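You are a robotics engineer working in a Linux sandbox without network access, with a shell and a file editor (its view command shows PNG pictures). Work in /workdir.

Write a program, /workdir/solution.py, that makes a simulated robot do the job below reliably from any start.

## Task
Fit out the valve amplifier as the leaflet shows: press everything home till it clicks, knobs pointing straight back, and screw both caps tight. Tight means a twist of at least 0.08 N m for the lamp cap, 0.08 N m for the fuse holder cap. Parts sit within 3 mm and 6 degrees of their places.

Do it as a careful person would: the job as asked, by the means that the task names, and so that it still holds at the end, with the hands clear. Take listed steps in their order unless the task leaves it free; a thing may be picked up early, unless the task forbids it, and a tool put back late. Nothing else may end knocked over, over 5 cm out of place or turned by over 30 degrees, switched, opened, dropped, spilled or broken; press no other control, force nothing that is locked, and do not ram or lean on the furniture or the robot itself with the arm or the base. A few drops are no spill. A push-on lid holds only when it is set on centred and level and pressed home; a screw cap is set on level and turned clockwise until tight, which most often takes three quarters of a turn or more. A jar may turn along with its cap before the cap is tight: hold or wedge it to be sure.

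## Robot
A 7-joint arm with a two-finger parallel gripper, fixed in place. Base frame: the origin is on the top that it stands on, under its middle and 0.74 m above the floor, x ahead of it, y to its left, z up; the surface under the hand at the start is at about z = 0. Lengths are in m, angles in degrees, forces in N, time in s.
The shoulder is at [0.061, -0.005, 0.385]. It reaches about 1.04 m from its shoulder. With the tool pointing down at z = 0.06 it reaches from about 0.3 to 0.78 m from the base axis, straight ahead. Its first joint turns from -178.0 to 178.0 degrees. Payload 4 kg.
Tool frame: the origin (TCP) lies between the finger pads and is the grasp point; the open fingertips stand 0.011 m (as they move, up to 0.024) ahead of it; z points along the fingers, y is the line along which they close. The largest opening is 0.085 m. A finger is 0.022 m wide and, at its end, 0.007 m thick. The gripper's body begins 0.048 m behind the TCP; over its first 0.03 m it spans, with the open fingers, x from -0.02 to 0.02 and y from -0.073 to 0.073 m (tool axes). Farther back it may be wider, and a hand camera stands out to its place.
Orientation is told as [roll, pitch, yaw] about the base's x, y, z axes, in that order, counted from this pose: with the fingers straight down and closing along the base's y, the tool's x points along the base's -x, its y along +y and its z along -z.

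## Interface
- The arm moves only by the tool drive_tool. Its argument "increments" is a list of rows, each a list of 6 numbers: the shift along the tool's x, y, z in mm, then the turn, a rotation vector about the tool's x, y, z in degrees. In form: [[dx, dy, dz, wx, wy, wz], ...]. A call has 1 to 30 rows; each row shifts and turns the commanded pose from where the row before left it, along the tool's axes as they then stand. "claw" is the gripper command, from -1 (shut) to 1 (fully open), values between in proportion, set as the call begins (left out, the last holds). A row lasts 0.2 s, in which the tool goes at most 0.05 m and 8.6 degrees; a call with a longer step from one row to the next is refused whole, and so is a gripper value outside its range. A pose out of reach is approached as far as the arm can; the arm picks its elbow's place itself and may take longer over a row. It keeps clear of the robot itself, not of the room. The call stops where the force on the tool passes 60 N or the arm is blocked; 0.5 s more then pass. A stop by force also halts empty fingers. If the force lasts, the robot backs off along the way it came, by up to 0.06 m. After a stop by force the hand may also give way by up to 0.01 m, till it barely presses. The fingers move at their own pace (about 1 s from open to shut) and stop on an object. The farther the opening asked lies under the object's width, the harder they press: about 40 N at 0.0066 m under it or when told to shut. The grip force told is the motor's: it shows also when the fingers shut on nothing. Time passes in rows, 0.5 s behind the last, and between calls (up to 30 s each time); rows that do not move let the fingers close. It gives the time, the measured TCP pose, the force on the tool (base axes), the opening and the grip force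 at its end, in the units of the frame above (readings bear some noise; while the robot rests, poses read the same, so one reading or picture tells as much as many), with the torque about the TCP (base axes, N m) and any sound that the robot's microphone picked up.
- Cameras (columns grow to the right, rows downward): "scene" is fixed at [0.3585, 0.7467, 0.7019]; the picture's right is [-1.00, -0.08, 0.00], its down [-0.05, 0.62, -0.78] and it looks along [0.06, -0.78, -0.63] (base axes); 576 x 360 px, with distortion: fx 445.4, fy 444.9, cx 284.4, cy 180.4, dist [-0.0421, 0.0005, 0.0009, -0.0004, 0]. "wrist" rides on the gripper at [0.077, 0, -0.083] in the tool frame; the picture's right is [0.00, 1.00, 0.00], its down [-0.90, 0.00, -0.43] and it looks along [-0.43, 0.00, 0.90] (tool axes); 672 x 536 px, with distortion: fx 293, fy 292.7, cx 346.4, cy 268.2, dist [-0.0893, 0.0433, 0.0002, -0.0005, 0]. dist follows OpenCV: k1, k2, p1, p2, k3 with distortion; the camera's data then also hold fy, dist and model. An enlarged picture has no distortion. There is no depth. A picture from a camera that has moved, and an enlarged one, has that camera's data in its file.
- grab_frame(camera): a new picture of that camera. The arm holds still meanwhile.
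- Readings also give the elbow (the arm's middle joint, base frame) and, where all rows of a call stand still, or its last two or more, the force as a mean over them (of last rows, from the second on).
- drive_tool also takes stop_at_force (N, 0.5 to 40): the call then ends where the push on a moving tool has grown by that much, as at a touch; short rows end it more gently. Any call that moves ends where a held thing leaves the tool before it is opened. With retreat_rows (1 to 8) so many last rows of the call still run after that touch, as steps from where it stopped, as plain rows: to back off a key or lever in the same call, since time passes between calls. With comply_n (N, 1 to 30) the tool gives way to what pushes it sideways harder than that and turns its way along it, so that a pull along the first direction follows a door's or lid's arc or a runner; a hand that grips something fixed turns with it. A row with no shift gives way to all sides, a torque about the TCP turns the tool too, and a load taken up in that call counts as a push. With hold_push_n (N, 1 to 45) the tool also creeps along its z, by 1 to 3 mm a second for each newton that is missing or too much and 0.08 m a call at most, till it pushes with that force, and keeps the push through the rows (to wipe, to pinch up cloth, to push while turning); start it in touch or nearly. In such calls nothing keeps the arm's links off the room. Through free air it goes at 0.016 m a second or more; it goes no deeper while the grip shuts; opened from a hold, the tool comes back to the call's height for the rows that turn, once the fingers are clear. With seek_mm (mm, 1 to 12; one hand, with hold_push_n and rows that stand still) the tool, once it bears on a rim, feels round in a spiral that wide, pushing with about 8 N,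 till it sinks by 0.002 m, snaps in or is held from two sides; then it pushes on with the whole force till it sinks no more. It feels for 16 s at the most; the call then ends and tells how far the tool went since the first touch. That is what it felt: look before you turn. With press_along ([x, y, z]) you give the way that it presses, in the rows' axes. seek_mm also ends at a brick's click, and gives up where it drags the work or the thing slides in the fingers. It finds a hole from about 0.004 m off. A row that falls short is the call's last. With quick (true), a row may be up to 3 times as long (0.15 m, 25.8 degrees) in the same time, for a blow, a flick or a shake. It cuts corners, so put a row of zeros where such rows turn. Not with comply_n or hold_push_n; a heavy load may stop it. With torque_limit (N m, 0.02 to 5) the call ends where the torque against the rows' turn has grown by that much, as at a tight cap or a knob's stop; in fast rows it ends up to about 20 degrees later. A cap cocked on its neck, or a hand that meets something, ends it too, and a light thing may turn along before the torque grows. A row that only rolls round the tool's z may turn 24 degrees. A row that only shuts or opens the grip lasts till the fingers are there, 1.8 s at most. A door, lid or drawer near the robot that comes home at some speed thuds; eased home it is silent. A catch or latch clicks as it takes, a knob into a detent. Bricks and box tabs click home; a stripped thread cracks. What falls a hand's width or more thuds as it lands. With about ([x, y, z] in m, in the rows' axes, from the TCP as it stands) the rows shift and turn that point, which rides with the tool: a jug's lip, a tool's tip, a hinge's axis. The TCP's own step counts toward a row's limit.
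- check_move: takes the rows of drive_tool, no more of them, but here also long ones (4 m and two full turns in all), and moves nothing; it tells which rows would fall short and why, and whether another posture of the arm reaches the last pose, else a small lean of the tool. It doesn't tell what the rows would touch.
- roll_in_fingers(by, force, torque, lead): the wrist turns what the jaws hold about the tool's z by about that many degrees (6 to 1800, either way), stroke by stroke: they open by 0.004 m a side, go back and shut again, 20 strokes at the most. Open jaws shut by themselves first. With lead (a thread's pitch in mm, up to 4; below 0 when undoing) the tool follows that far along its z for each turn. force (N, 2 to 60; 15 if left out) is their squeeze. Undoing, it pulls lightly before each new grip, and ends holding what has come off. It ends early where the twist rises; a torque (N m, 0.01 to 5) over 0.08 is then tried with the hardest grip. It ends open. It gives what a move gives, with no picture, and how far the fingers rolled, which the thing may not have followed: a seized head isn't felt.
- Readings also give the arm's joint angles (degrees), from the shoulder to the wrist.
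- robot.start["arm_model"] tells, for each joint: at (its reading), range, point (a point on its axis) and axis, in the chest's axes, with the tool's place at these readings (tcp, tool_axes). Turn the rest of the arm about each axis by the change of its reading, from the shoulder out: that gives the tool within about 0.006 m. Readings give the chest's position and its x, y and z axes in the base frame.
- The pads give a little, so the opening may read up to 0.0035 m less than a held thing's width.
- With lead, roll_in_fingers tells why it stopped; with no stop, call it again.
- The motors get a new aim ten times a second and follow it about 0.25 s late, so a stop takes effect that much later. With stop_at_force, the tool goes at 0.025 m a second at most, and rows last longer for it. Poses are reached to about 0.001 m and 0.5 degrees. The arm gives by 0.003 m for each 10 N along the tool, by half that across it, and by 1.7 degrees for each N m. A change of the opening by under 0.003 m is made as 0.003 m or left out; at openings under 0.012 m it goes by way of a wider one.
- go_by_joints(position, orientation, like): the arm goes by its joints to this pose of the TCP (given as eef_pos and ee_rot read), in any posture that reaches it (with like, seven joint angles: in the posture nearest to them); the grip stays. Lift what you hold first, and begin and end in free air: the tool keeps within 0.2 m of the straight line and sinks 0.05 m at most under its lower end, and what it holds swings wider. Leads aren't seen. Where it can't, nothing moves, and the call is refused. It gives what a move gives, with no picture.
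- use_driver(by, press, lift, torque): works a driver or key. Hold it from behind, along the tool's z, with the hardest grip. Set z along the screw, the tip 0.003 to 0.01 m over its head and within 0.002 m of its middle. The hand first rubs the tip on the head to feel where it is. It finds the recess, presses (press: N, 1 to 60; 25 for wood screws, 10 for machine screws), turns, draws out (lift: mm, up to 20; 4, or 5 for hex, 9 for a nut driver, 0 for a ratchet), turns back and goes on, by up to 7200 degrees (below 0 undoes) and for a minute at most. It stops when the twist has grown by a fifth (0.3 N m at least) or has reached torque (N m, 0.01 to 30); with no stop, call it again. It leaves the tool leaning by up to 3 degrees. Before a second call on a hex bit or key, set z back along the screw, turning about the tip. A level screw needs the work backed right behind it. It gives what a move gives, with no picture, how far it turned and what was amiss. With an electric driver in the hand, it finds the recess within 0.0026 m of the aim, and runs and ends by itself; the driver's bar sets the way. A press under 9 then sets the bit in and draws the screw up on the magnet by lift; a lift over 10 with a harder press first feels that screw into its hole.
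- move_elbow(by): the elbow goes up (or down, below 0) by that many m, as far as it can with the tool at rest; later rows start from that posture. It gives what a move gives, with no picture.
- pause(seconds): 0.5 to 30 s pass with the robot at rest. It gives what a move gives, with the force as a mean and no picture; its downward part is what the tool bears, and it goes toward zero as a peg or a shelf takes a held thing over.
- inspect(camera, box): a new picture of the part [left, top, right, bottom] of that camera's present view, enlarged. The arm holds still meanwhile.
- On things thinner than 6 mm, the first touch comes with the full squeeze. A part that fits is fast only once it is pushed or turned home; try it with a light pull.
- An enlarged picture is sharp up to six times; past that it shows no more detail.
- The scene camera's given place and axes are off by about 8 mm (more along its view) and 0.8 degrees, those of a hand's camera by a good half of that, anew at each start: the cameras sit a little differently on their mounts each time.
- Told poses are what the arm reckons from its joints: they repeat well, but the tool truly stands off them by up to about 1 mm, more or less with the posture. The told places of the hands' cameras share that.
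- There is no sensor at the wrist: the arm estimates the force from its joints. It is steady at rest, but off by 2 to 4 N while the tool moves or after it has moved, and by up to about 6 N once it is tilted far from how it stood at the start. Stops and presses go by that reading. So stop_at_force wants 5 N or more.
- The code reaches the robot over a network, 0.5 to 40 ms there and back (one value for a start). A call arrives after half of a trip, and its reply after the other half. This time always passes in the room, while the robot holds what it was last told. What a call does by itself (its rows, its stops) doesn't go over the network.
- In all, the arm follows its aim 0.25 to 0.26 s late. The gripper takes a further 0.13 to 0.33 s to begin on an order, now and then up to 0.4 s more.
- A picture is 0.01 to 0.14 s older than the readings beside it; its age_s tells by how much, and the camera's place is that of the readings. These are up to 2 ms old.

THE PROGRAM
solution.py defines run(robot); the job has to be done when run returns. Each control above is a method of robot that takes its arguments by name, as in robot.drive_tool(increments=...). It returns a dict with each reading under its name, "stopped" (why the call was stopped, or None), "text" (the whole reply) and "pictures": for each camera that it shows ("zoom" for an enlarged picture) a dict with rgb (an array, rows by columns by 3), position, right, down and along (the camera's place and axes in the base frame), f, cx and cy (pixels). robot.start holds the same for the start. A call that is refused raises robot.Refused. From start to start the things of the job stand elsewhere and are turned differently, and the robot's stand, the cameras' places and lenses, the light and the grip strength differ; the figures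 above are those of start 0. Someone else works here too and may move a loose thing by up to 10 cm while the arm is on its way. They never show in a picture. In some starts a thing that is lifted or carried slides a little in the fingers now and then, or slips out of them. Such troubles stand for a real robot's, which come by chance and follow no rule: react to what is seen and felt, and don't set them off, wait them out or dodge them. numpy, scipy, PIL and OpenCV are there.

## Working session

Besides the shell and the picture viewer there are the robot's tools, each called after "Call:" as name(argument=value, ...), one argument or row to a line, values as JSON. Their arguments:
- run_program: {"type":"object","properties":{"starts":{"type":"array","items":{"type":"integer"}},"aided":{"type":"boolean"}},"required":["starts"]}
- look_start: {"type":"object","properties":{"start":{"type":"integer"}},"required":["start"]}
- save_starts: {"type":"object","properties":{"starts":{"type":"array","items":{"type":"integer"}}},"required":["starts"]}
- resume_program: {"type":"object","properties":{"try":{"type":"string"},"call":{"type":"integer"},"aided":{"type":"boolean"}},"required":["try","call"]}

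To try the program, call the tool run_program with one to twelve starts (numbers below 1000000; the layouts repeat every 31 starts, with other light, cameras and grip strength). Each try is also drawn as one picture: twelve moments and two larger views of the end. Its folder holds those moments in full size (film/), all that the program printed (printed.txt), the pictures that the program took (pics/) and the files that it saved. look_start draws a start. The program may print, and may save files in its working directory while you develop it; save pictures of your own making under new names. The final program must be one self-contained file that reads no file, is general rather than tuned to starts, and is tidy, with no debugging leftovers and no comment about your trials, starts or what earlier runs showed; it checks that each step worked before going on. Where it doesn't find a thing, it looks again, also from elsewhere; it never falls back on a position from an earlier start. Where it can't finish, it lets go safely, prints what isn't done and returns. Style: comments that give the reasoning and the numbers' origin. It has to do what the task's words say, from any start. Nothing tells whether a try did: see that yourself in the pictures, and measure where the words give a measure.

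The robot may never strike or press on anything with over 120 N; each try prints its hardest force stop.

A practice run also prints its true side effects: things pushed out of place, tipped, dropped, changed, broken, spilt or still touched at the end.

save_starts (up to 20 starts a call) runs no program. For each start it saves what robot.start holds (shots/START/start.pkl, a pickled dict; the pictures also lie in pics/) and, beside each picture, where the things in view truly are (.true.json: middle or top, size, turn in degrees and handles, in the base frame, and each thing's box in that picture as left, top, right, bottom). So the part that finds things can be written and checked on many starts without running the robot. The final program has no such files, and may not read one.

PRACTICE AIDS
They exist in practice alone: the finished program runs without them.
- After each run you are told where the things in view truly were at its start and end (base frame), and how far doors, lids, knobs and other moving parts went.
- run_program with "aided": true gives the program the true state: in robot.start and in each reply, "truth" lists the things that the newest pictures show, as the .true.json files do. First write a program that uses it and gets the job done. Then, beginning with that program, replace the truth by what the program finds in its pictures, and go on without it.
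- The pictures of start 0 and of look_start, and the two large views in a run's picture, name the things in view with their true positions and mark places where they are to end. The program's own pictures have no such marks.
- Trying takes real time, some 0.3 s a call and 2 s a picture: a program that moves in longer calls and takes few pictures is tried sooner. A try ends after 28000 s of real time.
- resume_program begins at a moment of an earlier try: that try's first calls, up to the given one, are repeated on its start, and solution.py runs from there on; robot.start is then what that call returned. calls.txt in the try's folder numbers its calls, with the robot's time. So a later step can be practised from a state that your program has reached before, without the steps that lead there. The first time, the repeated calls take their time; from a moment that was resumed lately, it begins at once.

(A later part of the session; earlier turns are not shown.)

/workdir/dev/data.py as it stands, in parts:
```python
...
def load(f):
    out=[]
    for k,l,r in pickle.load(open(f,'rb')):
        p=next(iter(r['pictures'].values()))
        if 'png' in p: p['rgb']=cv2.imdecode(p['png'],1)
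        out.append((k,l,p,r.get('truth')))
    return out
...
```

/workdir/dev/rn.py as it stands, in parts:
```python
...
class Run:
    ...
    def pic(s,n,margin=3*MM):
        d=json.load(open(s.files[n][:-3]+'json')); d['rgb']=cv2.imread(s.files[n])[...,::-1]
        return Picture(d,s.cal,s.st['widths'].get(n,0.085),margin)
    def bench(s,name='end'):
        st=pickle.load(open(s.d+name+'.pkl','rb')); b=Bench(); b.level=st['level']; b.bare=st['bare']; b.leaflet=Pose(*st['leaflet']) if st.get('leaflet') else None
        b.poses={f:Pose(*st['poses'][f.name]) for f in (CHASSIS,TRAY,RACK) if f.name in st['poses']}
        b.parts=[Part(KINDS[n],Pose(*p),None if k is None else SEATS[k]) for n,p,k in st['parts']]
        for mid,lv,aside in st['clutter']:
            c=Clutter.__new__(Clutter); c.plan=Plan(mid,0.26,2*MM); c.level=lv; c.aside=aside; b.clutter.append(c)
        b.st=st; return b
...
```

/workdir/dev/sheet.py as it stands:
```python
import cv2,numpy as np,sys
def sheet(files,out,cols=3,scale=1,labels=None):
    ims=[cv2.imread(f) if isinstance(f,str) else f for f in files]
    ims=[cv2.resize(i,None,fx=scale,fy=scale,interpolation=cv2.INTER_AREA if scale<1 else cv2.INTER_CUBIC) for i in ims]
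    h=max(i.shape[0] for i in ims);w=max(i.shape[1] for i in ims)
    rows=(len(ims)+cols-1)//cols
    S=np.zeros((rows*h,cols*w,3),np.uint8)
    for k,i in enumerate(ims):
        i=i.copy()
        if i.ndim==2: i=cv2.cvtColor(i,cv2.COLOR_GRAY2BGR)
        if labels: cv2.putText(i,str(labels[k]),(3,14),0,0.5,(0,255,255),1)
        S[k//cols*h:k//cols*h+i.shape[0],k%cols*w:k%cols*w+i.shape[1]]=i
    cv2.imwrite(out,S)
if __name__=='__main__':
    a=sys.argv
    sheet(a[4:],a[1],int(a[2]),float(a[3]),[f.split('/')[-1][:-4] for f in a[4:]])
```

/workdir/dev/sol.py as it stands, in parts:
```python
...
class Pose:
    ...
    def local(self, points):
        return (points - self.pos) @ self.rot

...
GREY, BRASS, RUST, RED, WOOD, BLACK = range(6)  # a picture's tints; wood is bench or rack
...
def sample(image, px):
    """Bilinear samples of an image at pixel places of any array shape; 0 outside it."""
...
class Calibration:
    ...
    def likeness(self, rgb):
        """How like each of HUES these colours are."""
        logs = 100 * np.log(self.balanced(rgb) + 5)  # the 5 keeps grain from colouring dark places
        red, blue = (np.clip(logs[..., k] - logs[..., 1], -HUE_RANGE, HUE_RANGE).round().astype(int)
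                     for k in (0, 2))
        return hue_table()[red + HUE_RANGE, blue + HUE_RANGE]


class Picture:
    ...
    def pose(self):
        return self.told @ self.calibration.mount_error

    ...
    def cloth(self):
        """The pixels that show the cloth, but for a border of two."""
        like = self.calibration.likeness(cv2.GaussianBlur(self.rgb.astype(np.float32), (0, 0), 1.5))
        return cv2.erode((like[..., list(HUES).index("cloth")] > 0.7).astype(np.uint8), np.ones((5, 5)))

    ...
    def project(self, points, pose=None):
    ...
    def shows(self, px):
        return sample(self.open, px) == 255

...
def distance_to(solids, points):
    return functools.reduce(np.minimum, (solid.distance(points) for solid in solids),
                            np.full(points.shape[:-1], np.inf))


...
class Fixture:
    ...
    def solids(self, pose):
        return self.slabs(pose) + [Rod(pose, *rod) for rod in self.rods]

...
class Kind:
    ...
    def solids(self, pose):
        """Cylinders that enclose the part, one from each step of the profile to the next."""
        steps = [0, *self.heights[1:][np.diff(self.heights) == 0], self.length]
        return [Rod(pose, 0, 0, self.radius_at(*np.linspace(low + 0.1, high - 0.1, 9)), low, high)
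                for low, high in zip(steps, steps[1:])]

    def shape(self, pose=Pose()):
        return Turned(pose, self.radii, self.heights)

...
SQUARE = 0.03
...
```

View /workdir/runs/024_start12/film.png

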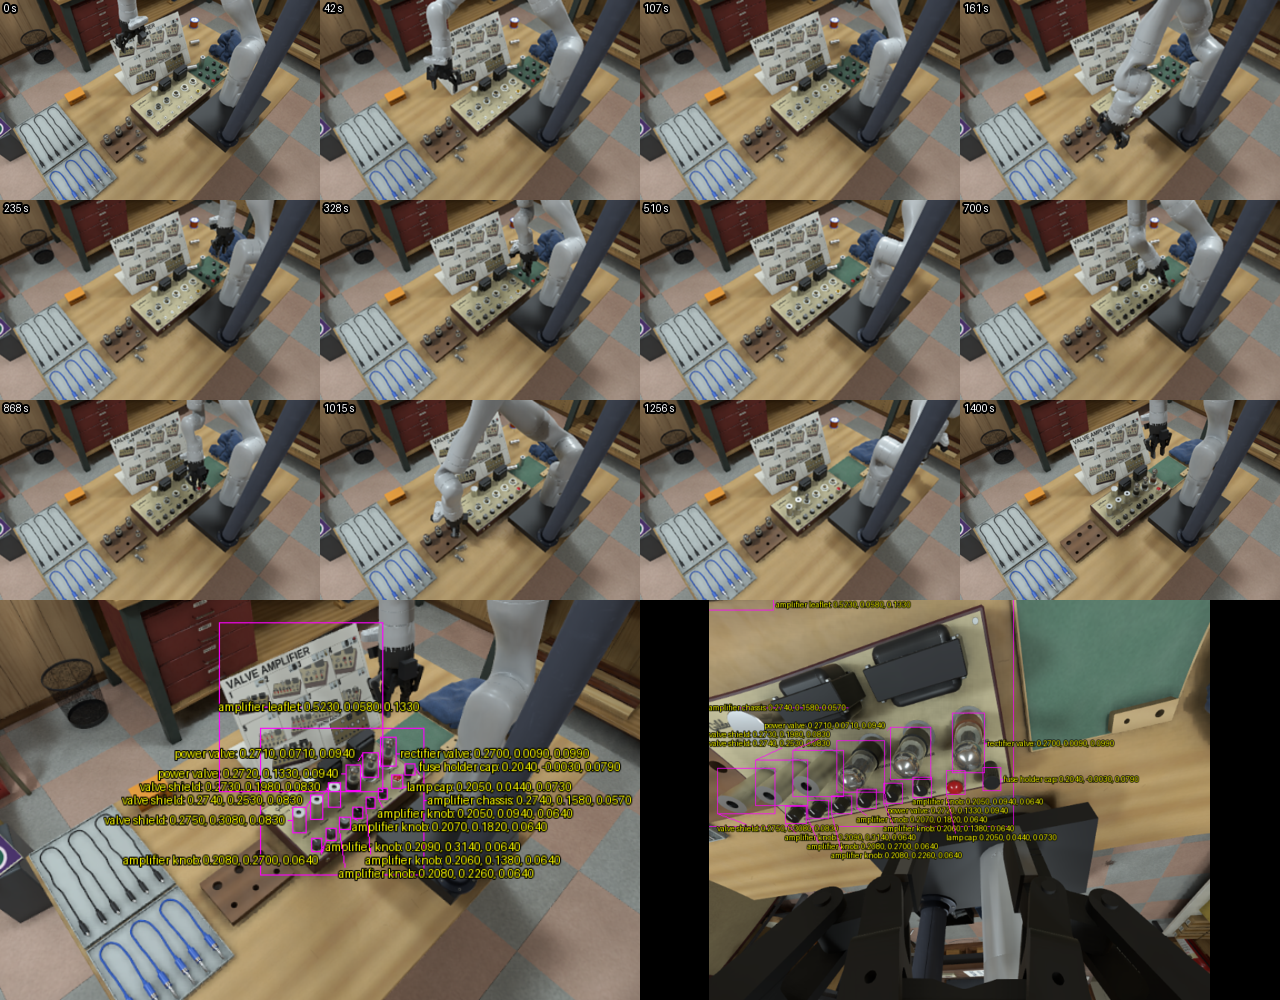

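```bash
cd /workdir; cat runs/024_start12/printed.txt | cut -c1-600; cat dev/rn.py | head -60; awk '$1>=269 && $1<=337' runs/024_start12/log.txt | grep -v "inspect\|grab\|pause" | cut -c1-190
```

```text
done 19 t1400 cpu78 calls 885 rss 474 2 troubles 286:the fingers did not get hold of the bulb | 741:the shield has shifted
from sol import *
import pickle,glob,json,os,time,sys
from sheet import sheet
KINDS={k.name:k for k in SEARCH_ORDER}
def rundir(r): return glob.glob('/workdir/runs/%03d_start%s/'%(int(r.split(':')[0]),r.split(':')[1] if ':' in r else '*'))[0]
class Run:
    def __init__(s,r):
        s.d=rundir(r); f=s.d+'end.pkl'
        if not os.path.exists(f): f=sorted(glob.glob(s.d+'[spt][0-9]*.pkl'),key=lambda x:x[-8:])[-1]
        s.st=pickle.load(open(f,'rb')); s.cal=Calibration(Pose(*s.st['err']),s.st['plate'])
        files=sorted([f for f in glob.glob(s.d+'pics/*.png') if not os.path.basename(f).startswith('000')],key=lambda f:int(os.path.basename(f).split('_')[0]))
        calls=[int(l.split()[0]) for l in open(s.d+'calls.txt') if l.split()[-1] in('inspect','grab_frame')]
        mine=[int(l.split()[0]) for l in open(s.d+'log.txt') if l.split()[-1] in('inspect','grab_frame')]
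        s.files=dict(zip(mine,files[len(files)-len(mine):] if len(files)>len(mine) else files))
    def pic(s,n,margin=3*MM):
        d=json.load(open(s.files[n][:-3]+'json')); d['rgb']=cv2.imread(s.files[n])[...,::-1]
        return Picture(d,s.cal,s.st['widths'].get(n,0.085),margin)
    def bench(s,name='end'):
        st=pickle.load(open(s.d+name+'.pkl','rb')); b=Bench(); b.level=st['level']; b.bare=st['bare']; b.leaflet=Pose(*st['leaflet']) if st.get('leaflet') else None
        b.poses={f:Pose(*st['poses'][f.name]) for f in (CHASSIS,TRAY,RACK) if f.name in st['poses']}
        b.parts=[Part(KINDS[n],Pose(*p),None if k is None else SEATS[k]) for n,p,k in st['parts']]
        for mid,lv,aside in st['clutter']:
            c=Clutter.__new__(Clutter); c.plan=Plan(mid,0.26,2*MM); c.level=lv; c.aside=aside; b.clutter.append(c)
        b.st=st; return b
def bgr(P): return P.rgb[...,::-1].copy()
def dots(im,P,pts,col=(0,0,255),r=10):
    for u,v in P.project(pts): cv2.circle(im,(int(u*16),int(v*16)),r,col,-1,cv2.LINE_AA,4)
    return im
def draw(im,P,part,col=(0,0,255)):
    pts,_=part_edges(part.kind,[])(P,part.pose); return dots(im,P,part.pose.place(pts),col,14)
if __name__=='__main__':
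    # rn.py cols scale run:start n n n run:start n n ...
    ims=[];lab=[]
    for a in sys.argv[3:]:
        if ':' in a: R=Run(a); name=a
        else:
            n=max([k for k in R.files if k<=int(a)] or [min(R.files)]); ims.append(R.files[n]); lab.append('%s #%d'%(name,n))
    sheet(ims,'/workdir/view/a.png',int(sys.argv[1]),float(sys.argv[2]),lab)
270 drive incre=1 claw=-0.53 t 403.7 [207.4, -2.4, 148.7] [0, -27, 179] F [0.3, 0.1, -3.7] Tz -0.13 w 20.7 0 q [-3, 34, -3, 136, 3, 37, -3]  
271 drive incre=30 t 410.3 [190.8, -256.6, 133.5] [38, 22, -28] F [0.1, -3.6, -1.0] Tz -0.12 w 20.7 0 q [-47, 63, 48, 100, -41, 87, -98]  
272 drive incre=3 t 411.5 [164.6, -284.4, 132.5] [36, 30, -47] F [3.3, -2.3, -1.1] Tz 0.28 w 20.7 0 q [-53, 67, 52, 96, -44, 93, -110]  
273 go_by  t 414.3 [163.1, -283.5, 132.5] [35, 30, -47] F [2.0, -2.7, -2.2] Tz 0.12 w 20.7 0 q [-81, 55, 4, 95, -16, 74, -142]  
274 drive incre=2 t 415.4 [163.7, -284.1, 72.5] [35, 30, -47] F [1.8, -4.8, -1.6] Tz 0.16 w 20.7 0 q [-81, 62, 4, 94, -17, 69, -140]  
276 drive incre=7 stop_=7.0 t 417.4 [179.3, -277.1, 43.8] [35, 30, -48] F [1.2, -3.2, -2.7] Tz 0.15 w 20.7 0 q [-80, 66, 3, 94, -19, 65, -140]  
277 drive incre=2 stop_=7.0 t 418.3 [182.0, -274.7, 36.5] [35, 30, -48] F [1.8, -2.9, 0.0] Tz 0.21 w 20.7 0 q [-80, 66, 3, 94, -19, 64, -140]  
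278 drive incre=2 stop_=7.0 t 419.2 [183.9, -274.8, 32.5] [35, 30, -47] F [2.2, -3.7, -0.3] Tz 0.26 w 20.7 0 q [-79, 67, 3, 93, -19, 65, -140]  
279 drive incre=2 stop_=7.0 t 420.2 [185.5, -274.9, 35.7] [35, 30, -47] F [1.1, -1.1, -0.9] Tz 0.12 w 20.7 0 q [-79, 67, 3, 93, -19, 64, -140]  
280 drive incre=2 t 421.1 [184.1, -274.1, 36.4] [35, 30, -48] F [2.0, -1.1, -2.0] Tz 0.19 w 20.7 0 q [-79, 67, 3, 94, -20, 65, -140]  
281 drive incre=2 t 422.0 [184.8, -274.6, 37.7] [35, 30, -48] F [2.3, -2.2, -0.9] Tz 0.2 w 20.7 0 q [-79, 66, 3, 94, -19, 64, -141]  
282 drive incre=2 t 422.9 [184.7, -274.4, 36.6] [35, 30, -47] F [1.4, -2.9, -2.3] Tz 0.08 w 20.7 0 q [-79, 67, 3, 94, -19, 64, -140]  
283 drive incre=2 t 423.9 [184.9, -274.7, 37.6] [35, 30, -47] F [2.2, -3.5, -1.3] Tz 0.13 w 20.7 0 q [-79, 66, 3, 94, -19, 64, -140]  
284 drive incre=1 claw=-1.0 t 425.2 [183.8, -274.3, 37.1] [35, 30, -48] F [1.7, -4.2, -1.4] Tz 0.1 w 0.0 33 q [-79, 67, 3, 93, -19, 65, -140]  
285 drive incre=1 claw=-0.51 t 426.5 [183.8, -274.3, 37.0] [35, 30, -48] F [1.7, -4.3, -1.4] Tz 0.06 w 20.7 0 q [-79, 67, 3, 93, -19, 65, -140]  
286 drive incre=5 t 428.0 [162.9, -283.6, 77.1] [35, 30, -48] F [2.7, -1.9, -2.4] Tz 0.11 w 20.7 0 q [-81, 62, 4, 94, -17, 69, -140]  
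287 drive incre=5 t 429.6 [162.3, -283.6, 161.1] [35, 30, -48] F [1.7, -2.4, -2.6] Tz 0.09 w 20.7 0 q [-81, 52, 4, 96, -16, 77, -142]  
288 drive incre=1 claw=1.0 t 431.3 [162.4, -283.5, 160.3] [35, 30, -48] F [2.0, -3.0, -2.2] Tz 0.14 w 85.1 0 q [-81, 52, 4, 96, -16, 77, -142]  
289 drive incre=8 t 433.4 [290.4, -340.1, 212.9] [15, 13, -13] F [1.5, -1.8, -3.1] Tz -0.12 w 85.1 0 q [-58, 41, -1, 89, -1, 70, -137]  
293 drive incre=8 t 436.7 [316.9, -189.1, 203.8] [2, 20, 31] F [1.5, -1.5, -4.7] Tz -0.08 w 85.1 0 q [-27, 30, -7, 116, 23, 52, -146]  
297 drive incre=8 t 440.0 [166.4, -236.2, 221.8] [-4, 2, -16] F [2.6, -0.2, -3.6] Tz 0.03 w 85.1 0 q [-58, 12, 3, 136, 7, 31, -141]  
301 drive incre=6 t 442.9 [165.7, -273.0, 220.9] [3, 2, 16] F [1.3, 0.8, -3.5] Tz -0.01 w 85.1 0 q [-70, 18, -4, 127, 5, 39, -102]  
305 drive incre=12 t 449.0 [229.3, -292.1, 154.2] [16, -10, 92] F [2.3, -0.3, -2.1] Tz 0.05 w 85.1 0 q [-67, 40, -20, 110, 25, 53, -56]  
306 go_by  t 450.6 [228.3, -291.3, 154.2] [16, -10, 92] F [2.9, 1.0, -1.0] Tz 0.11 w 85.1 0 q [-53, 38, 0, 110, 10, 49, -42]  
309 drive incre=19 t 456.1 [238.2, -236.3, 156.6] [-10, -12, -136] F [0.8, 0.0, -4.0] Tz 0.0 w 85.1 0 q [-64, 36, -31, 124, 41, 46, 44]  
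310 go_by  t 458.2 [238.1, -237.4, 156.4] [-10, -12, -136] F [1.1, -0.5, -2.9] Tz -0.02 w 85.1 0 q [-42, 32, 0, 124, 19, 36, 68]  
313 drive incre=30 t 465.9 [150.8, -230.9, 149.1] [10, -16, 9] F [2.8, -0.5, -3.0] Tz 0.22 w 85.1 0 q [-60, 35, 36, 134, -50, 44, -31]  
314 drive incre=9 t 468.2 [120.3, -252.6, 152.0] [21, -7, -57] F [3.1, -1.3, -2.0] Tz 0.02 w 85.1 0 q [-66, 39, 48, 137, -63, 53, -69]  
315 go_by  t 470.9 [120.8, -252.3, 151.7] [21, -7, -57] F [2.4, 0.5, -1.8] Tz -0.1 w 85.1 0 q [-98, 31, 3, 136, -44, 31, -93]  
318 drive incre=1 claw=-0.69 t 477.1 [120.8, -252.2, 151.7] [21, -7, -57] F [2.5, 0.4, -1.7] Tz -0.08 w 12.9 0 q [-98, 31, 3, 136, -45, 31, -93]  
319 drive incre=28 t 483.2 [156.8, -270.2, 131.5] [-28, -1, 142] F [1.2, -2.4, -1.2] Tz 0.05 w 12.9 0 q [-117, 51, -42, 117, 17, 44, 28]  
320 go_by  t 485.9 [156.7, -268.4, 130.5] [-28, -1, 142] F [0.4, -1.8, -2.0] Tz -0.02 w 12.9 0 q [-92, 42, -5, 118, -19, 44, 66]  
321 drive incre=2 t 486.9 [156.9, -268.5, 70.9] [-28, -1, 142] F [1.2, -2.0, -0.8] Tz 0.06 w 12.9 0 q [-93, 51, -6, 117, -21, 37, 69]  
323 drive incre=7 stop_=7.0 t 488.9 [166.9, -255.1, 41.0] [-29, -1, 139] F [1.5, -2.3, -0.6] Tz 0.15 w 12.9 0 q [-95, 56, -8, 120, -24, 30, 70]  
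324 drive incre=2 stop_=7.0 t 489.8 [168.6, -253.3, 34.6] [-29, -1, 139] F [0.9, -0.5, 0.0] Tz 0.09 w 12.9 0 q [-95, 57, -9, 120, -24, 28, 70]  
325 drive incre=2 stop_=7.0 t 490.7 [170.4, -250.5, 30.5] [-30, -1, 139] F [0.4, -3.7, -0.3] Tz 0.16 w 12.9 0 q [-95, 58, -9, 120, -24, 28, 71]  
326 drive incre=5 stop_=7.0 t 492.6 [169.9, -251.5, 26.8] [-30, -1, 139] F [2.2, -3.5, 1.1] Tz 0.29 w 12.9 0 q [-95, 58, -9, 120, -24, 28, 71]  stopped in row 5: the force on the tool change
327 drive incre=2 t 493.5 [170.7, -250.6, 27.0] [-30, -1, 139] F [1.2, -3.8, -0.1] Tz 0.24 w 12.9 0 q [-95, 58, -9, 120, -24, 27, 71]  
328 drive incre=2 t 494.4 [170.1, -251.1, 28.0] [-29, -1, 139] F [1.2, -1.1, -1.8] Tz 0.13 w 12.9 0 q [-95, 58, -9, 120, -24, 27, 71]  
329 drive incre=1 claw=-1.0 t 495.7 [170.1, -251.1, 27.9] [-29, -1, 139] F [1.2, -1.1, -1.8] Tz 0.12 w 10.3 41 q [-95, 58, -9, 120, -24, 27, 71]  
330 drive incre=4 t 497.0 [170.2, -251.2, 49.1] [-29, -1, 139] F [3.2, -2.8, -3.4] Tz 0.19 w 10.3 40 q [-94, 55, -9, 121, -24, 30, 70]  
331 drive incre=12 t 500.1 [90.2, -354.8, 138.9] [-1, -20, 90] F [1.9, -1.1, -1.6] Tz 0.04 w 10.3 41 q [-74, 44, 20, 104, -18, 55, 14]  
332 drive incre=3 t 501.3 [90.5, -354.7, 52.5] [-1, -19, 90] F [2.8, -1.2, -0.2] Tz 0.08 w 10.3 41 q [-76, 54, 16, 105, -22, 44, 17]  
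334 drive incre=4 stop_=7.0 t 502.7 [90.1, -353.6, 33.0] [-1, -19, 91] F [0.8, -1.4, -1.6] Tz 0.09 w 10.3 41 q [-77, 57, 16, 104, -22, 42, 18]  
335 drive incre=5 stop_=7.0 t 504.2 [90.3, -354.2, 28.6] [-1, -20, 91] F [0.0, -1.4, -2.5] Tz -0.02 w 9.9 40 q [-77, 57, 16, 104, -22, 42, 18]  stopped in row 5: the force on the tool change
336 drive incre=1 claw=-0.51 t 505.4 [90.3, -354.2, 28.6] [-1, -20, 91] F [0.0, -1.4, -2.5] Tz -0.04 w 20.7 0 q [-77, 57, 16, 104, -22, 42, 18]  
337 drive incre=5 t 507.1 [88.8, -354.2, 68.3] [-1, -20, 90] F [1.9, -0.7, -0.9] Tz -0.04 w 20.7 0 q [-76, 52, 17, 104, -21, 47, 16]  
```

```bash
cd /workdir; ls runs/024_start12/film; python3 dev/rn.py 4 0.5 24:12 45 50 275 292 322 338 783 798; python3 - <<'E'
import cv2,glob,numpy as np
fs=sorted(glob.glob('/workdir/runs/024_start12/film/*scene*.png')) or sorted(glob.glob('/workdir/runs/024_start12/film/*.png'))
print(len(fs),cv2.imread(fs[0]).shape)
ims=[cv2.resize(cv2.imread(f)[10:150,330:490],None,fx=2,fy=2,interpolation=cv2.INTER_CUBIC) for f in fs[:12]]
cv2.imwrite('/workdir/view/b.png',np.vstack([np.hstack(ims[i:i+4]) for i in (0,4,8)]))
E
```

```text
00_0s.png
01_42s.png
02_107s.png
03_161s.png
04_235s.png
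05_328s.png
06_510s.png
07_700s.png
08_868s.png
09_1015s.png
10_1256s.png
11_1400s.png
12 (400, 640, 3)
```

View /workdir/view/a.png

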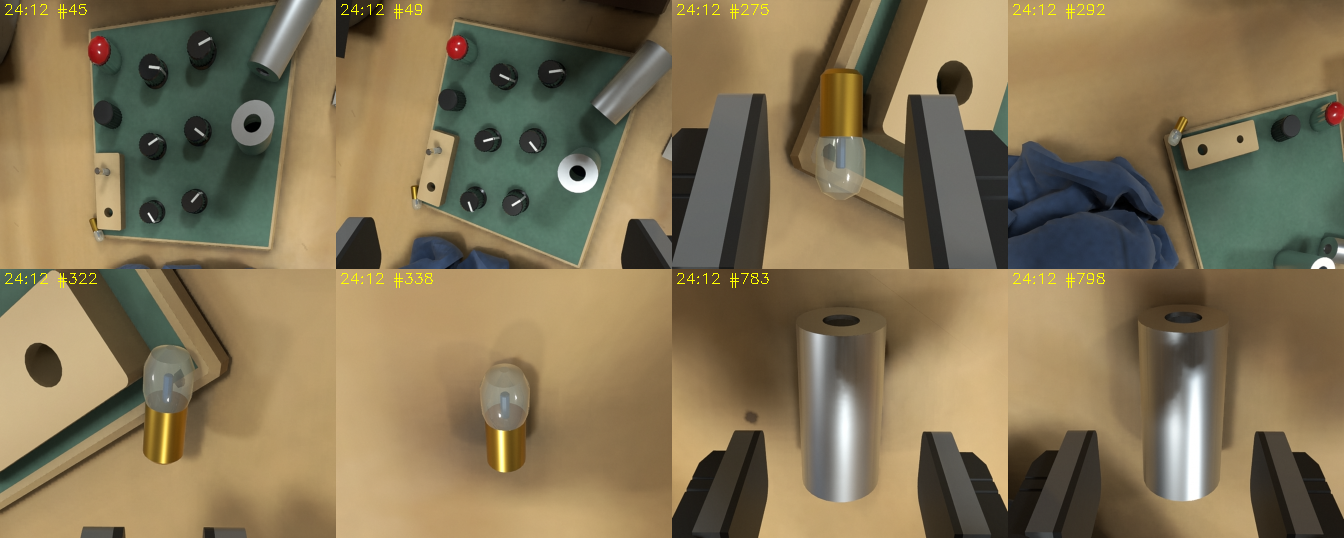

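View /workdir/view/b.png

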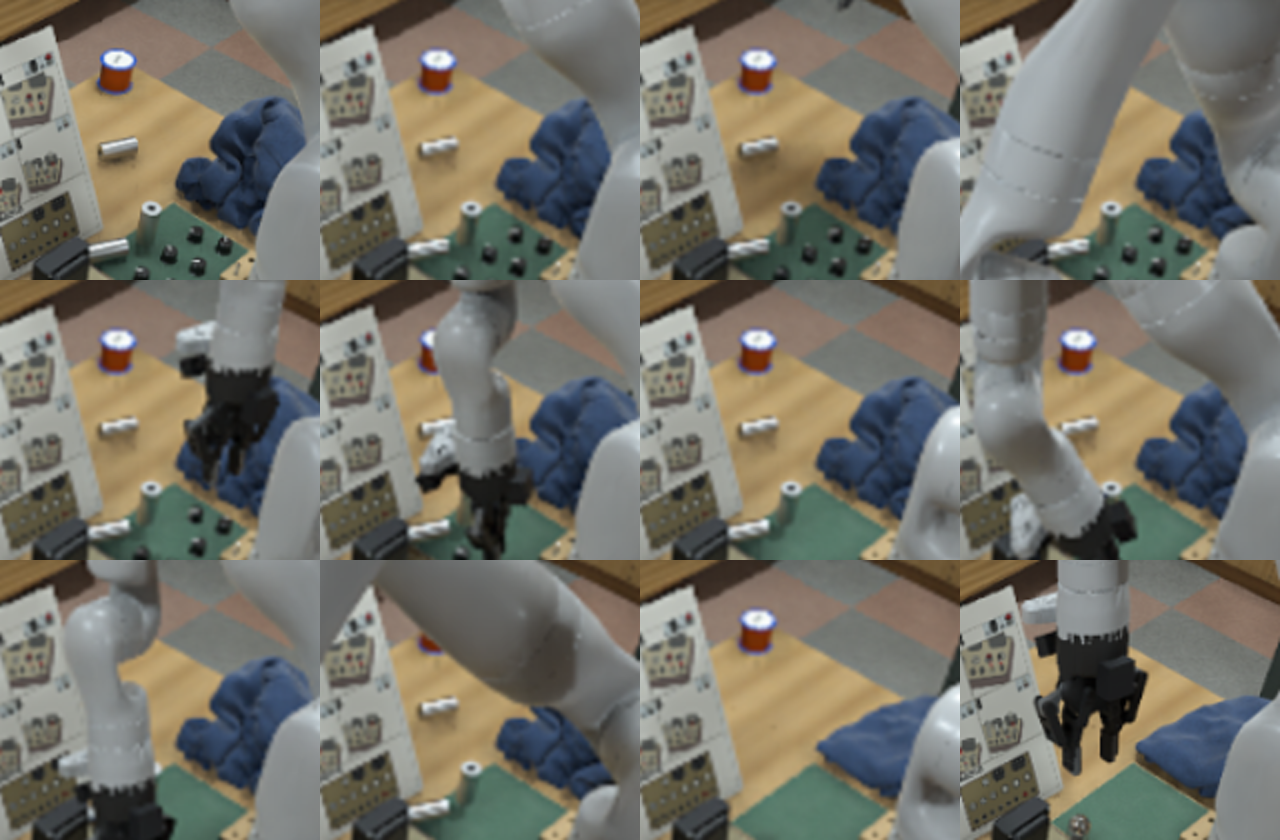

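```bash
cd /workdir; awk '$1>=737 && $1<=812' runs/024_start12/log.txt | grep -v "inspect\|grab\|pause" | cut -c1-170; cd dev; python3 - <<'E'
from rn import *
R=Run('24:12'); b=R.bench('s0113')
import numpy as np
img=np.full((600,600,3),255,np.uint8)
def px(p): return (int(300-(p[1]+0.25)*600),int(450-p[0]*600))
xs,ys=np.meshgrid(np.linspace(0.75,-0.25,600),np.linspace(0.25,-0.75,600),indexing='ij')
for z,col in ((0.005,(255,200,200)),(0.02,(255,120,120)),(0.04,(255,0,0))):
    d=distance_to(b.clutter,np.dstack([xs,ys,0*xs+z])); img[d<0]=col
d=distance_to(b.solids()[1:],np.dstack([xs,ys,0*xs+0.004])); img[d<0]=(0,150,0)
for s in b.bare: cv2.circle(img,px(np.array(s)*SQUARE),2,(0,0,255),-1)
cv2.imwrite('../view/b.png',img)
E
```

```text
737 drive incre=7 t 1158.7 [277.3, 311.7, 161.2] [0, 0, -120] F [1.1, -2.4, -4.3] Tz 0.04 w 41.6 0 q [49, 32, -8, 118, 8, 30, -3]  
738 drive incre=1 claw=-0.04 t 1159.7 [277.3, 311.5, 160.9] [0, 0, -120] F [1.1, -2.3, -4.3] Tz 0.03 w 41.6 0 q [49, 32, -8, 118, 8, 30, -3]  
739 drive incre=21 t 1164.6 [355.8, -104.5, 227.1] [0, 52, -116] F [3.1, -2.5, -4.1] Tz 0.26 w 41.6 0 q [-89, 48, -41, 120, -22, 48, 134]  
740 drive incre=6 t 1166.3 [357.0, -104.2, 75.6] [0, 53, -116] F [3.0, -3.2, 0.3] Tz 0.35 w 41.6 0 q [-84, 71, -33, 116, -17, 33, 143]  
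742 drive incre=5 t 1168.0 [357.8, -105.0, 161.0] [0, 53, -116] F [3.1, -4.0, -2.5] Tz 0.42 w 41.6 0 q [-86, 58, -37, 119, -20, 41, 138]  
743 drive incre=1 claw=1.0 t 1169.5 [357.4, -104.6, 160.5] [0, 53, -116] F [3.7, -3.6, 0.5] Tz 0.5 w 84.9 0 q [-86, 58, -37, 119, -20, 41, 138]  
744 drive incre=1 claw=-0.04 t 1171.3 [357.3, -104.5, 160.5] [0, 53, -116] F [3.7, -3.6, 0.5] Tz 0.51 w 41.6 0 q [-86, 58, -37, 119, -20, 41, 138]  
745 drive incre=3 t 1172.5 [353.8, -102.8, 105.1] [0, 53, -116] F [4.6, -4.7, -0.4] Tz 0.74 w 41.6 0 q [-85, 66, -35, 118, -18, 35, 141]  
746 drive incre=1 t 1173.2 [353.5, -103.4, 76.5] [0, 53, -116] F [1.3, -5.0, -0.6] Tz 0.3 w 41.6 0 q [-85, 71, -34, 116, -17, 33, 142]  
748 drive incre=6 stop_=7.0 t 1175.1 [353.6, -103.7, 48.4] [0, 53, -116] F [4.5, -5.7, 0.2] Tz 0.67 w 41.6 0 q [-84, 75, -32, 115, -15, 31, 144]  
749 drive incre=2 stop_=7.0 t 1176.0 [354.0, -103.7, 41.1] [1, 53, -116] F [3.8, -4.7, -0.9] Tz 0.46 w 41.6 0 q [-84, 76, -32, 114, -17, 31, 146]  
750 drive incre=2 stop_=7.0 t 1176.9 [353.3, -103.5, 36.4] [0, 53, -116] F [1.9, -4.0, -1.0] Tz 0.24 w 41.6 0 q [-84, 76, -31, 114, -16, 31, 146]  
751 drive incre=1 claw=-0.62 t 1178.2 [353.4, -103.3, 36.3] [0, 53, -116] F [1.7, -3.8, -1.3] Tz 0.21 w 27.6 41 q [-84, 76, -31, 114, -16, 31, 146]  
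752 drive incre=5 t 1179.8 [353.3, -103.0, 55.8] [0, 53, -116] F [3.4, -1.9, -2.0] Tz 0.39 w 27.6 41 q [-84, 73, -32, 115, -17, 32, 144]  
753 drive incre=23 t 1185.1 [289.4, 253.1, 206.5] [0, -37, 179] F [1.4, -1.3, -3.5] Tz -0.13 w 27.6 41 q [28, 43, -4, 98, -17, 73, -23]  
754 drive incre=2 t 1186.0 [288.7, 253.6, 168.6] [0, -37, 179] F [0.6, -1.3, -1.3] Tz -0.02 w 27.6 41 q [28, 47, -4, 98, -17, 68, -21]  
757 drive incre=3 t 1187.3 [287.2, 253.5, 160.4] [0, -36, 179] F [1.2, -1.6, -4.0] Tz -0.07 w 27.6 40 q [29, 47, -4, 100, -17, 65, -22]  
758 drive incre=2 t 1188.2 [287.8, 253.4, 155.4] [0, -36, 179] F [2.2, -0.9, -2.8] Tz -0.01 w 27.6 41 q [28, 48, -4, 99, -18, 66, -21]  
759 drive incre=17 stop_=7.0 t 1192.0 [288.0, 252.9, 113.7] [0, -36, 179] F [4.6, -1.3, -1.9] Tz -0.21 w 27.6 41 q [28, 53, -4, 99, -18, 61, -20]  stopped in row 17: the 
760 drive incre=2 hold_=10 seek_=3 t 1197.0 [286.4, 253.5, 97.2] [0, -37, 180] F [0.9, -3.2, -2.2] Tz -0.29 w 27.6 41 q [28, 55, -4, 99, -18, 60, -19]  stopped in row 2: 
761 drive incre=4 hold_=16 t 1198.3 [287.1, 253.8, 96.9] [0, -38, 180] F [0.8, -4.4, 17.0] Tz -0.18 w 27.6 41 q [28, 56, -4, 98, -18, 60, -19]  
762 drive incre=4 hold_=26 t 1199.6 [287.4, 253.9, 96.7] [0, -38, 180] F [0.2, -5.7, 26.5] Tz -0.19 w 27.6 41 q [28, 56, -5, 98, -18, 61, -18]  
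763 drive incre=3 hold_=3 t 1200.7 [287.0, 253.9, 97.1] [0, -37, 180] F [3.6, -2.3, 2.7] Tz -0.26 w 27.6 41 q [28, 56, -4, 98, -18, 60, -19]  
764 drive incre=1 claw=-0.04 t 1202.3 [287.0, 253.8, 97.1] [0, -37, 180] F [3.2, -1.8, -3.1] Tz -0.25 w 40.7 0 q [28, 56, -4, 98, -18, 60, -19]  
765 drive incre=7 t 1204.2 [286.1, 253.8, 154.5] [0, -37, 180] F [3.6, -2.0, -4.0] Tz -0.24 w 40.7 0 q [28, 48, -4, 99, -17, 66, -21]  
767 drive incre=1 claw=-1.0 t 1205.9 [286.2, 253.8, 154.5] [0, -37, 180] F [3.6, -2.0, -4.1] Tz -0.26 w 0.0 26 q [28, 48, -4, 99, -17, 66, -21]  
768 drive incre=27 t 1211.8 [272.3, 254.3, 185.2] [0, 0, 0] F [2.2, -1.8, -3.2] Tz -0.14 w 0.0 25 q [17, 33, -46, 124, 40, 38, 89]  
769 go_by  t 1214.3 [272.7, 254.5, 184.8] [0, 0, 0] F [2.0, -2.0, -4.0] Tz -0.06 w 0.0 26 q [45, 25, -7, 125, 6, 30, 124]  
770 drive incre=1 t 1215.0 [272.7, 254.4, 169.5] [0, 0, 0] F [0.2, -0.7, -1.8] Tz -0.08 w 0.0 26 q [45, 27, -6, 126, 6, 27, 123]  
771 drive incre=3 stop_=7.0 t 1216.1 [273.4, 254.0, 154.6] [0, 0, 0] F [2.0, -1.8, -0.3] Tz -0.06 w 0.0 26 q [45, 30, -6, 127, 7, 24, 123]  
772 drive incre=2 stop_=7.0 t 1217.1 [272.9, 254.5, 148.1] [0, 0, 0] F [2.3, -1.5, -3.7] Tz -0.07 w 0.0 25 q [46, 30, -6, 127, 8, 22, 122]  
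773 drive incre=2 stop_=7.0 t 1218.0 [273.1, 254.7, 142.7] [0, 0, 0] F [1.6, -1.0, -0.8] Tz -0.05 w 0.0 26 q [46, 31, -5, 128, 8, 21, 122]  
774 drive incre=4 stop_=7.0 t 1219.3 [273.0, 254.3, 139.3] [0, 0, 0] F [1.0, -4.5, -0.9] Tz -0.05 w 0.0 31 q [46, 32, -5, 128, 8, 21, 122]  stopped in row 4: the force on
775 drive incre=4 hold_=20 t 1220.6 [273.1, 255.5, 138.7] [0, 0, 0] F [-1.2, -6.9, 20.3] Tz -0.07 w 0.0 31 q [46, 32, -6, 128, 8, 20, 122]  
776 drive incre=4 hold_=32 t 1221.9 [273.3, 255.5, 137.8] [0, 0, 0] F [-3.0, -6.2, 31.2] Tz -0.07 w 0.0 31 q [46, 32, -6, 128, 8, 20, 122] snap 
777 drive incre=3 hold_=3 t 1223.0 [272.7, 254.0, 138.2] [0, 0, 0] F [1.3, -2.6, 3.6] Tz 0.01 w 0.0 31 q [46, 32, -6, 128, 8, 20, 122]  
778 drive incre=5 t 1224.5 [272.9, 254.8, 182.5] [0, 0, 0] F [2.3, -1.8, -4.7] Tz -0.12 w 0.0 26 q [43, 26, -9, 125, 7, 30, 123]  
779 drive incre=1 claw=-0.04 t 1227.5 [272.9, 254.8, 182.2] [0, 0, 0] F [2.3, -1.7, -4.8] Tz -0.11 w 40.7 0 q [43, 26, -8, 125, 7, 30, 123]  
780 drive incre=24 t 1233.8 [511.9, -285.1, 314.8] [0, 0, -114] F [2.5, -1.3, -0.6] Tz -0.01 w 40.7 0 q [-18, 36, 26, 76, -16, 71, 111]  
781 go_by  t 1236.5 [512.8, -284.5, 313.4] [0, 0, -114] F [3.5, -1.0, -1.8] Tz 0.0 w 40.7 0 q [-32, 35, 0, 75, 0, 70, 99]  
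782 drive incre=8 t 1238.7 [513.8, -285.8, 74.7] [0, 0, -113] F [2.6, 0.9, -1.4] Tz -0.13 w 40.7 0 q [-33, 54, -1, 88, 1, 38, 98]  
784 drive incre=7 stop_=7.0 t 1240.7 [512.1, -285.7, 40.3] [0, 0, -114] F [2.6, -0.1, -1.3] Tz -0.04 w 40.7 0 q [-33, 58, -1, 88, 1, 35, 98]  
785 drive incre=2 stop_=7.0 t 1241.6 [512.9, -285.1, 34.9] [0, 0, -113] F [2.0, -3.0, -1.3] Tz -0.03 w 40.7 0 q [-33, 58, -1, 88, 2, 34, 98]  
786 drive incre=2 stop_=7.0 t 1242.5 [512.6, -286.4, 28.9] [0, 0, -113] F [1.6, -1.6, -3.3] Tz -0.03 w 40.7 0 q [-33, 59, -1, 87, 1, 34, 98]  
787 drive incre=1 claw=-0.62 t 1244.0 [511.7, -285.7, 29.2] [0, 0, -113] F [1.4, -0.4, -0.6] Tz -0.05 w 28.1 41 q [-33, 59, -1, 87, 1, 34, 98]  
788 drive incre=4 t 1245.4 [511.9, -285.8, 49.2] [0, 0, -113] F [1.5, -2.4, -4.6] Tz -0.05 w 28.1 41 q [-33, 57, -1, 87, 2, 36, 98]  
789 drive incre=30 t 1252.1 [58.4, -432.7, 109.0] [0, 0, 44] F [4.8, -2.2, -0.9] Tz -0.07 w 28.1 41 q [-62, 49, 44, 111, -52, 42, 2]  
790 drive incre=2 t 1253.0 [27.9, -424.1, 110.0] [0, 0, 30] F [3.7, -1.3, -1.9] Tz 0.03 w 28.1 41 q [-64, 50, 47, 112, -55, 43, -6]  
791 go_by  t 1256.4 [27.0, -422.5, 108.8] [0, 0, 30] F [0.8, 0.2, -3.3] Tz -0.01 w 28.1 41 q [-91, 42, 5, 111, -7, 27, -49]  
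792 drive incre=2 t 1257.3 [26.8, -423.4, 54.9] [0, 0, 30] F [1.9, -2.3, -2.9] Tz -0.15 w 28.1 40 q [-93, 49, 3, 112, -8, 19, -47]  
794 drive incre=4 stop_=7.0 t 1258.8 [26.4, -422.5, 35.8] [0, 0, 30] F [2.5, -2.0, -0.2] Tz -0.12 w 28.1 41 q [-92, 52, 3, 111, -8, 17, -48]  
795 drive incre=6 stop_=7.0 t 1260.7 [26.8, -423.0, 29.0] [0, 0, 30] F [2.8, -1.0, -0.9] Tz -0.11 w 28.1 41 q [-92, 53, 3, 111, -8, 16, -47]  stopped in row 6: the force 
796 drive incre=1 claw=-0.04 t 1262.0 [26.7, -422.9, 29.0] [0, 0, 30] F [2.8, -1.1, -1.3] Tz -0.09 w 40.7 0 q [-92, 53, 3, 111, -8, 16, -47]  
797 drive incre=5 t 1263.5 [27.2, -422.0, 74.4] [0, 0, 30] F [2.6, -3.2, -5.2] Tz -0.03 w 40.7 0 q [-92, 46, 4, 112, -8, 22, -47]  
799 drive incre=1 claw=-0.04 t 1264.6 [26.9, -422.2, 73.7] [0, 0, 30] F [2.7, -3.3, -5.2] Tz -0.02 w 40.7 0 q [-92, 46, 4, 112, -8, 22, -47]  
800 drive incre=30 t 1271.2 [15.7, -428.3, 153.2] [-9, 50, -160] F [3.5, -1.6, -1.8] Tz 0.44 w 40.7 0 q [-137, 78, -56, 68, 17, 88, 115]  
801 drive incre=1 t 1271.9 [12.7, -428.4, 157.7] [0, 53, -150] F [4.6, -2.2, -1.1] Tz 0.53 w 40.7 0 q [-138, 79, -58, 67, 17, 90, 121]  
802 go_by  t 1274.4 [11.9, -428.2, 157.2] [0, 53, -150] F [5.1, -3.1, -1.9] Tz 0.48 w 40.7 0 q [-124, 68, -20, 67, -13, 90, 145]  
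803 drive incre=3 t 1275.7 [12.1, -428.2, 67.4] [0, 53, -150] F [2.9, -4.4, -0.4] Tz 0.51 w 40.7 0 q [-124, 77, -18, 63, -11, 85, 148]  
805 drive incre=6 stop_=7.0 t 1277.5 [11.4, -429.2, 39.3] [0, 53, -150] F [3.2, -2.7, -1.7] Tz 0.47 w 40.7 0 q [-123, 80, -18, 61, -11, 84, 149]  
806 drive incre=2 stop_=7.0 t 1278.4 [11.7, -428.7, 32.0] [0, 53, -150] F [4.5, -3.4, -1.7] Tz 0.59 w 40.7 0 q [-123, 81, -18, 61, -11, 83, 149]  
807 drive incre=2 stop_=7.0 t 1279.3 [11.8, -428.7, 27.7] [0, 53, -150] F [4.3, -2.0, -1.6] Tz 0.4 w 40.7 0 q [-124, 82, -18, 61, -11, 83, 149]  
808 drive incre=1 claw=-0.62 t 1280.6 [11.8, -428.7, 27.7] [0, 53, -150] F [4.3, -1.9, -1.5] Tz 0.4 w 28.3 41 q [-124, 82, -18, 61, -11, 83, 149]  
809 drive incre=4 t 1282.0 [12.1, -428.1, 48.0] [0, 53, -150] F [1.6, -2.5, -4.2] Tz 0.27 w 28.3 41 q [-124, 79, -18, 62, -11, 84, 148]  
810 drive incre=30 t 1288.8 [346.3, 129.1, 256.7] [-16, -36, 162] F [3.1, -3.7, -2.3] Tz -0.22 w 28.3 41 q [-8, 33, -10, 108, -23, 70, -12]  
811 drive incre=3 t 1290.0 [282.9, 192.6, 255.3] [0, -37, 149] F [3.0, -3.4, -2.1] Tz -0.25 w 28.3 41 q [7, 30, -10, 113, -23, 66, -33]  
812 drive incre=3 t 1291.2 [285.7, 191.4, 172.1] [0, -37, 149] F [2.9, -2.3, -1.9] Tz -0.14 w 28.3 41 q [7, 41, -10, 116, -24, 53, -27]  
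```

View /workdir/view/b.png

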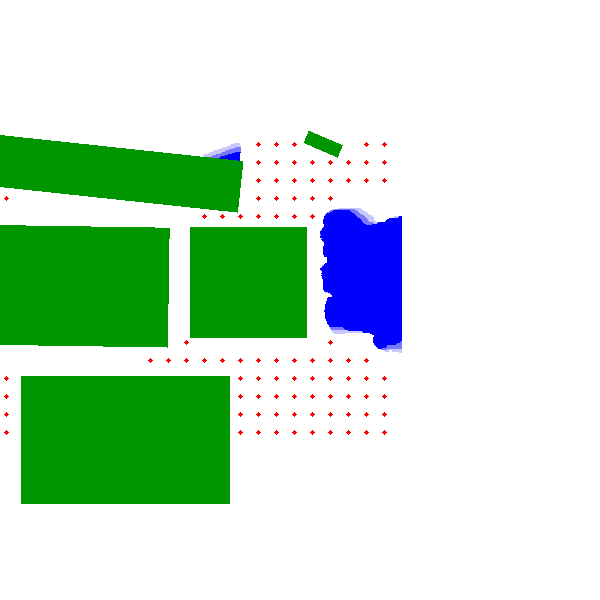

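```bash
cd /workdir/dev; cat > g1.py <<'E'
# cloth height by space carving over all wide pictures
from rn import *
for name in sys.argv[1:]:
    R=Run(name)
    wides=[n for n,f in R.files.items() if 'wrist' in f and n<450]
    P=[R.pic(n) for n in wides]
    P=[p for p in P if p.cloth.mean()>0.01]
    x,y,z=np.meshgrid(np.arange(0.0,0.6,0.005),np.arange(-0.75,0.9,0.005),np.arange(0.005,0.16,0.005),indexing='ij')
    pts=np.stack([x,y,z],-1); yes=np.zeros(x.shape,int); no=np.zeros(x.shape,int)
    for p in P:
        px=p.project(pts); sh=p.shows(px)&(p.pose.local(pts)[...,2]>0.03)
        like=p.calibration.likeness(cv2.GaussianBlur(p.rgb.astype(np.float32),(0,0),1.5))
        wood=((like[...,WOOD]+like[...,WOOD+1]+like[...,6])>0.7).astype(np.uint8)
        yes+=sh&(sample(p.cloth,px)>0); no+=sh&(sample(wood,px)>0)
    occ=(yes>=max(3,len(P)*0.5))&(no==0)
    print(name,len(P),'area per layer',[(int(z[0,0,k]*1e3),int(occ[...,k].sum()*25/100)) for k in range(1,z.shape[2],3)])
E
python3 g1.py 24:12 24:28 24:14 24:3 24:7; cd ..; python3 - <<'E'
import cv2,glob,numpy as np
ims=[]
for s in (12,28,14,3,7,8):
    fs=sorted(glob.glob('/workdir/runs/024_start%d/film/*.png'%s))
    for f in (fs[0],fs[-1]): ims.append(cv2.resize(cv2.imread(f)[10:170,330:530],None,fx=1.6,fy=1.6,interpolation=cv2.INTER_CUBIC))
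cv2.imwrite('/workdir/view/b.png',np.vstack([np.hstack(ims[i:i+4]) for i in (0,4,8)]))
E
```

```text
24:12 12 area per layer [(10, 400), (25, 380), (40, 329), (55, 266), (70, 224), (85, 180), (100, 140), (115, 93), (130, 56), (145, 22)]
24:28 12 area per layer [(10, 179), (25, 176), (40, 160), (55, 151), (70, 135), (85, 112), (100, 91), (115, 63), (130, 33), (145, 7)]
24:14 25 area per layer [(10, 266), (25, 251), (40, 194), (55, 142), (70, 105), (85, 74), (100, 45), (115, 6), (130, 0), (145, 0)]
24:3 27 area per layer [(10, 182), (25, 160), (40, 121), (55, 72), (70, 37), (85, 18), (100, 1), (115, 0), (130, 0), (145, 0)]
24:7 12 area per layer [(10, 208), (25, 192), (40, 173), (55, 144), (70, 116), (85, 95), (100, 74), (115, 44), (130, 11), (145, 4)]
```

View /workdir/view/b.png

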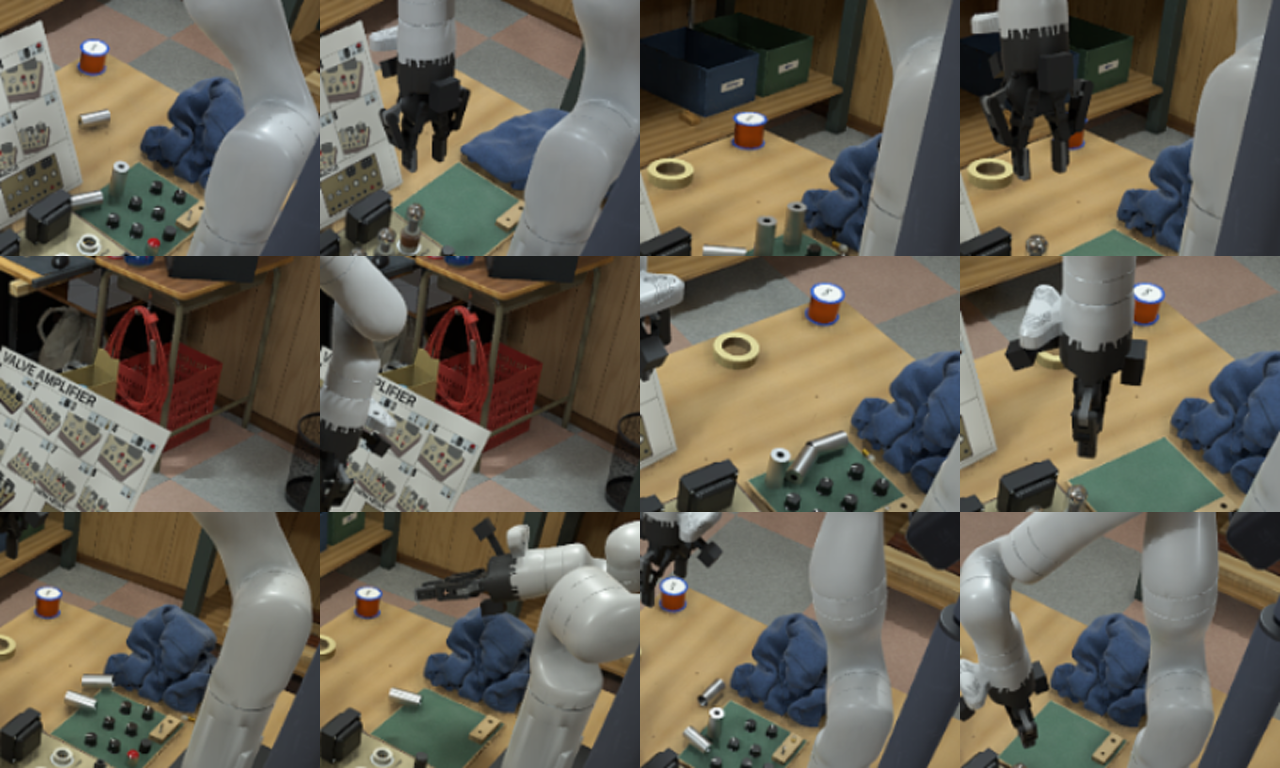

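```bash
cd /workdir/dev; python3 - <<'E'
import pickle,glob,collections,json
names=collections.Counter(); ex={}
for f in glob.glob('/workdir/runs/02[34]_start*/end.pkl'):
    st=pickle.load(open(f,'rb'))
    for n,T in st['truths'].items():
        for t in T:
            names[t['name']]+=1; ex.setdefault(t['name'],(f[-22:-8],n,t))
print(names)
for k,v in ex.items():
    if not any(w in k for w in('valve','knob','cap','fuse','bulb')): print(v)
st=pickle.load(open('/workdir/runs/024_start12/end.pkl','rb'))
for n,T in st['truths'].items():
    for t in T:
        if 'shirt' in t['name'] and (n<60 or n>600): print(n,t)
E
```

```text
Counter({'amplifier knob': 16259, 'valve shield': 8556, 'preamp valve': 8488, 'power valve': 5600, 'amplifier chassis': 2880, 'rectifier valve': 2727, 'mains fuse': 1142, 'lamp cap': 224, 'pilot bulb': 96, 'fuse holder cap': 69, 'knob board': 22, 'amplifier leaflet': 11, 'valve stand': 4, 'masking tape roll': 2})
('ns/024_start14', 4, {'name': 'amplifier chassis', 'centre': [0.28, 0.16, 0.057], 'size': [0.38, 0.2, 0.114], 'yaw': -90.0, 'tilt': 0, 'foot_top_z': [0.0, 0.114]})
('ns/024_start14', 356, {'name': 'amplifier leaflet', 'centre': [0.563, 0.171, 0.133], 'size': [0.42, 0.193, 0.265], 'yaw': -87.0, 'tilt': 0, 'foot_top_z': [0.0, 0.265]})
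('ns/024_start14', 360, {'name': 'masking tape roll', 'centre': [0.63, -0.23, 0.01], 'size': [0.08, 0.08, 0.019], 'yaw': -90.0, 'tilt': 0, 'foot_top_z': [0.0, 0.019]})
```

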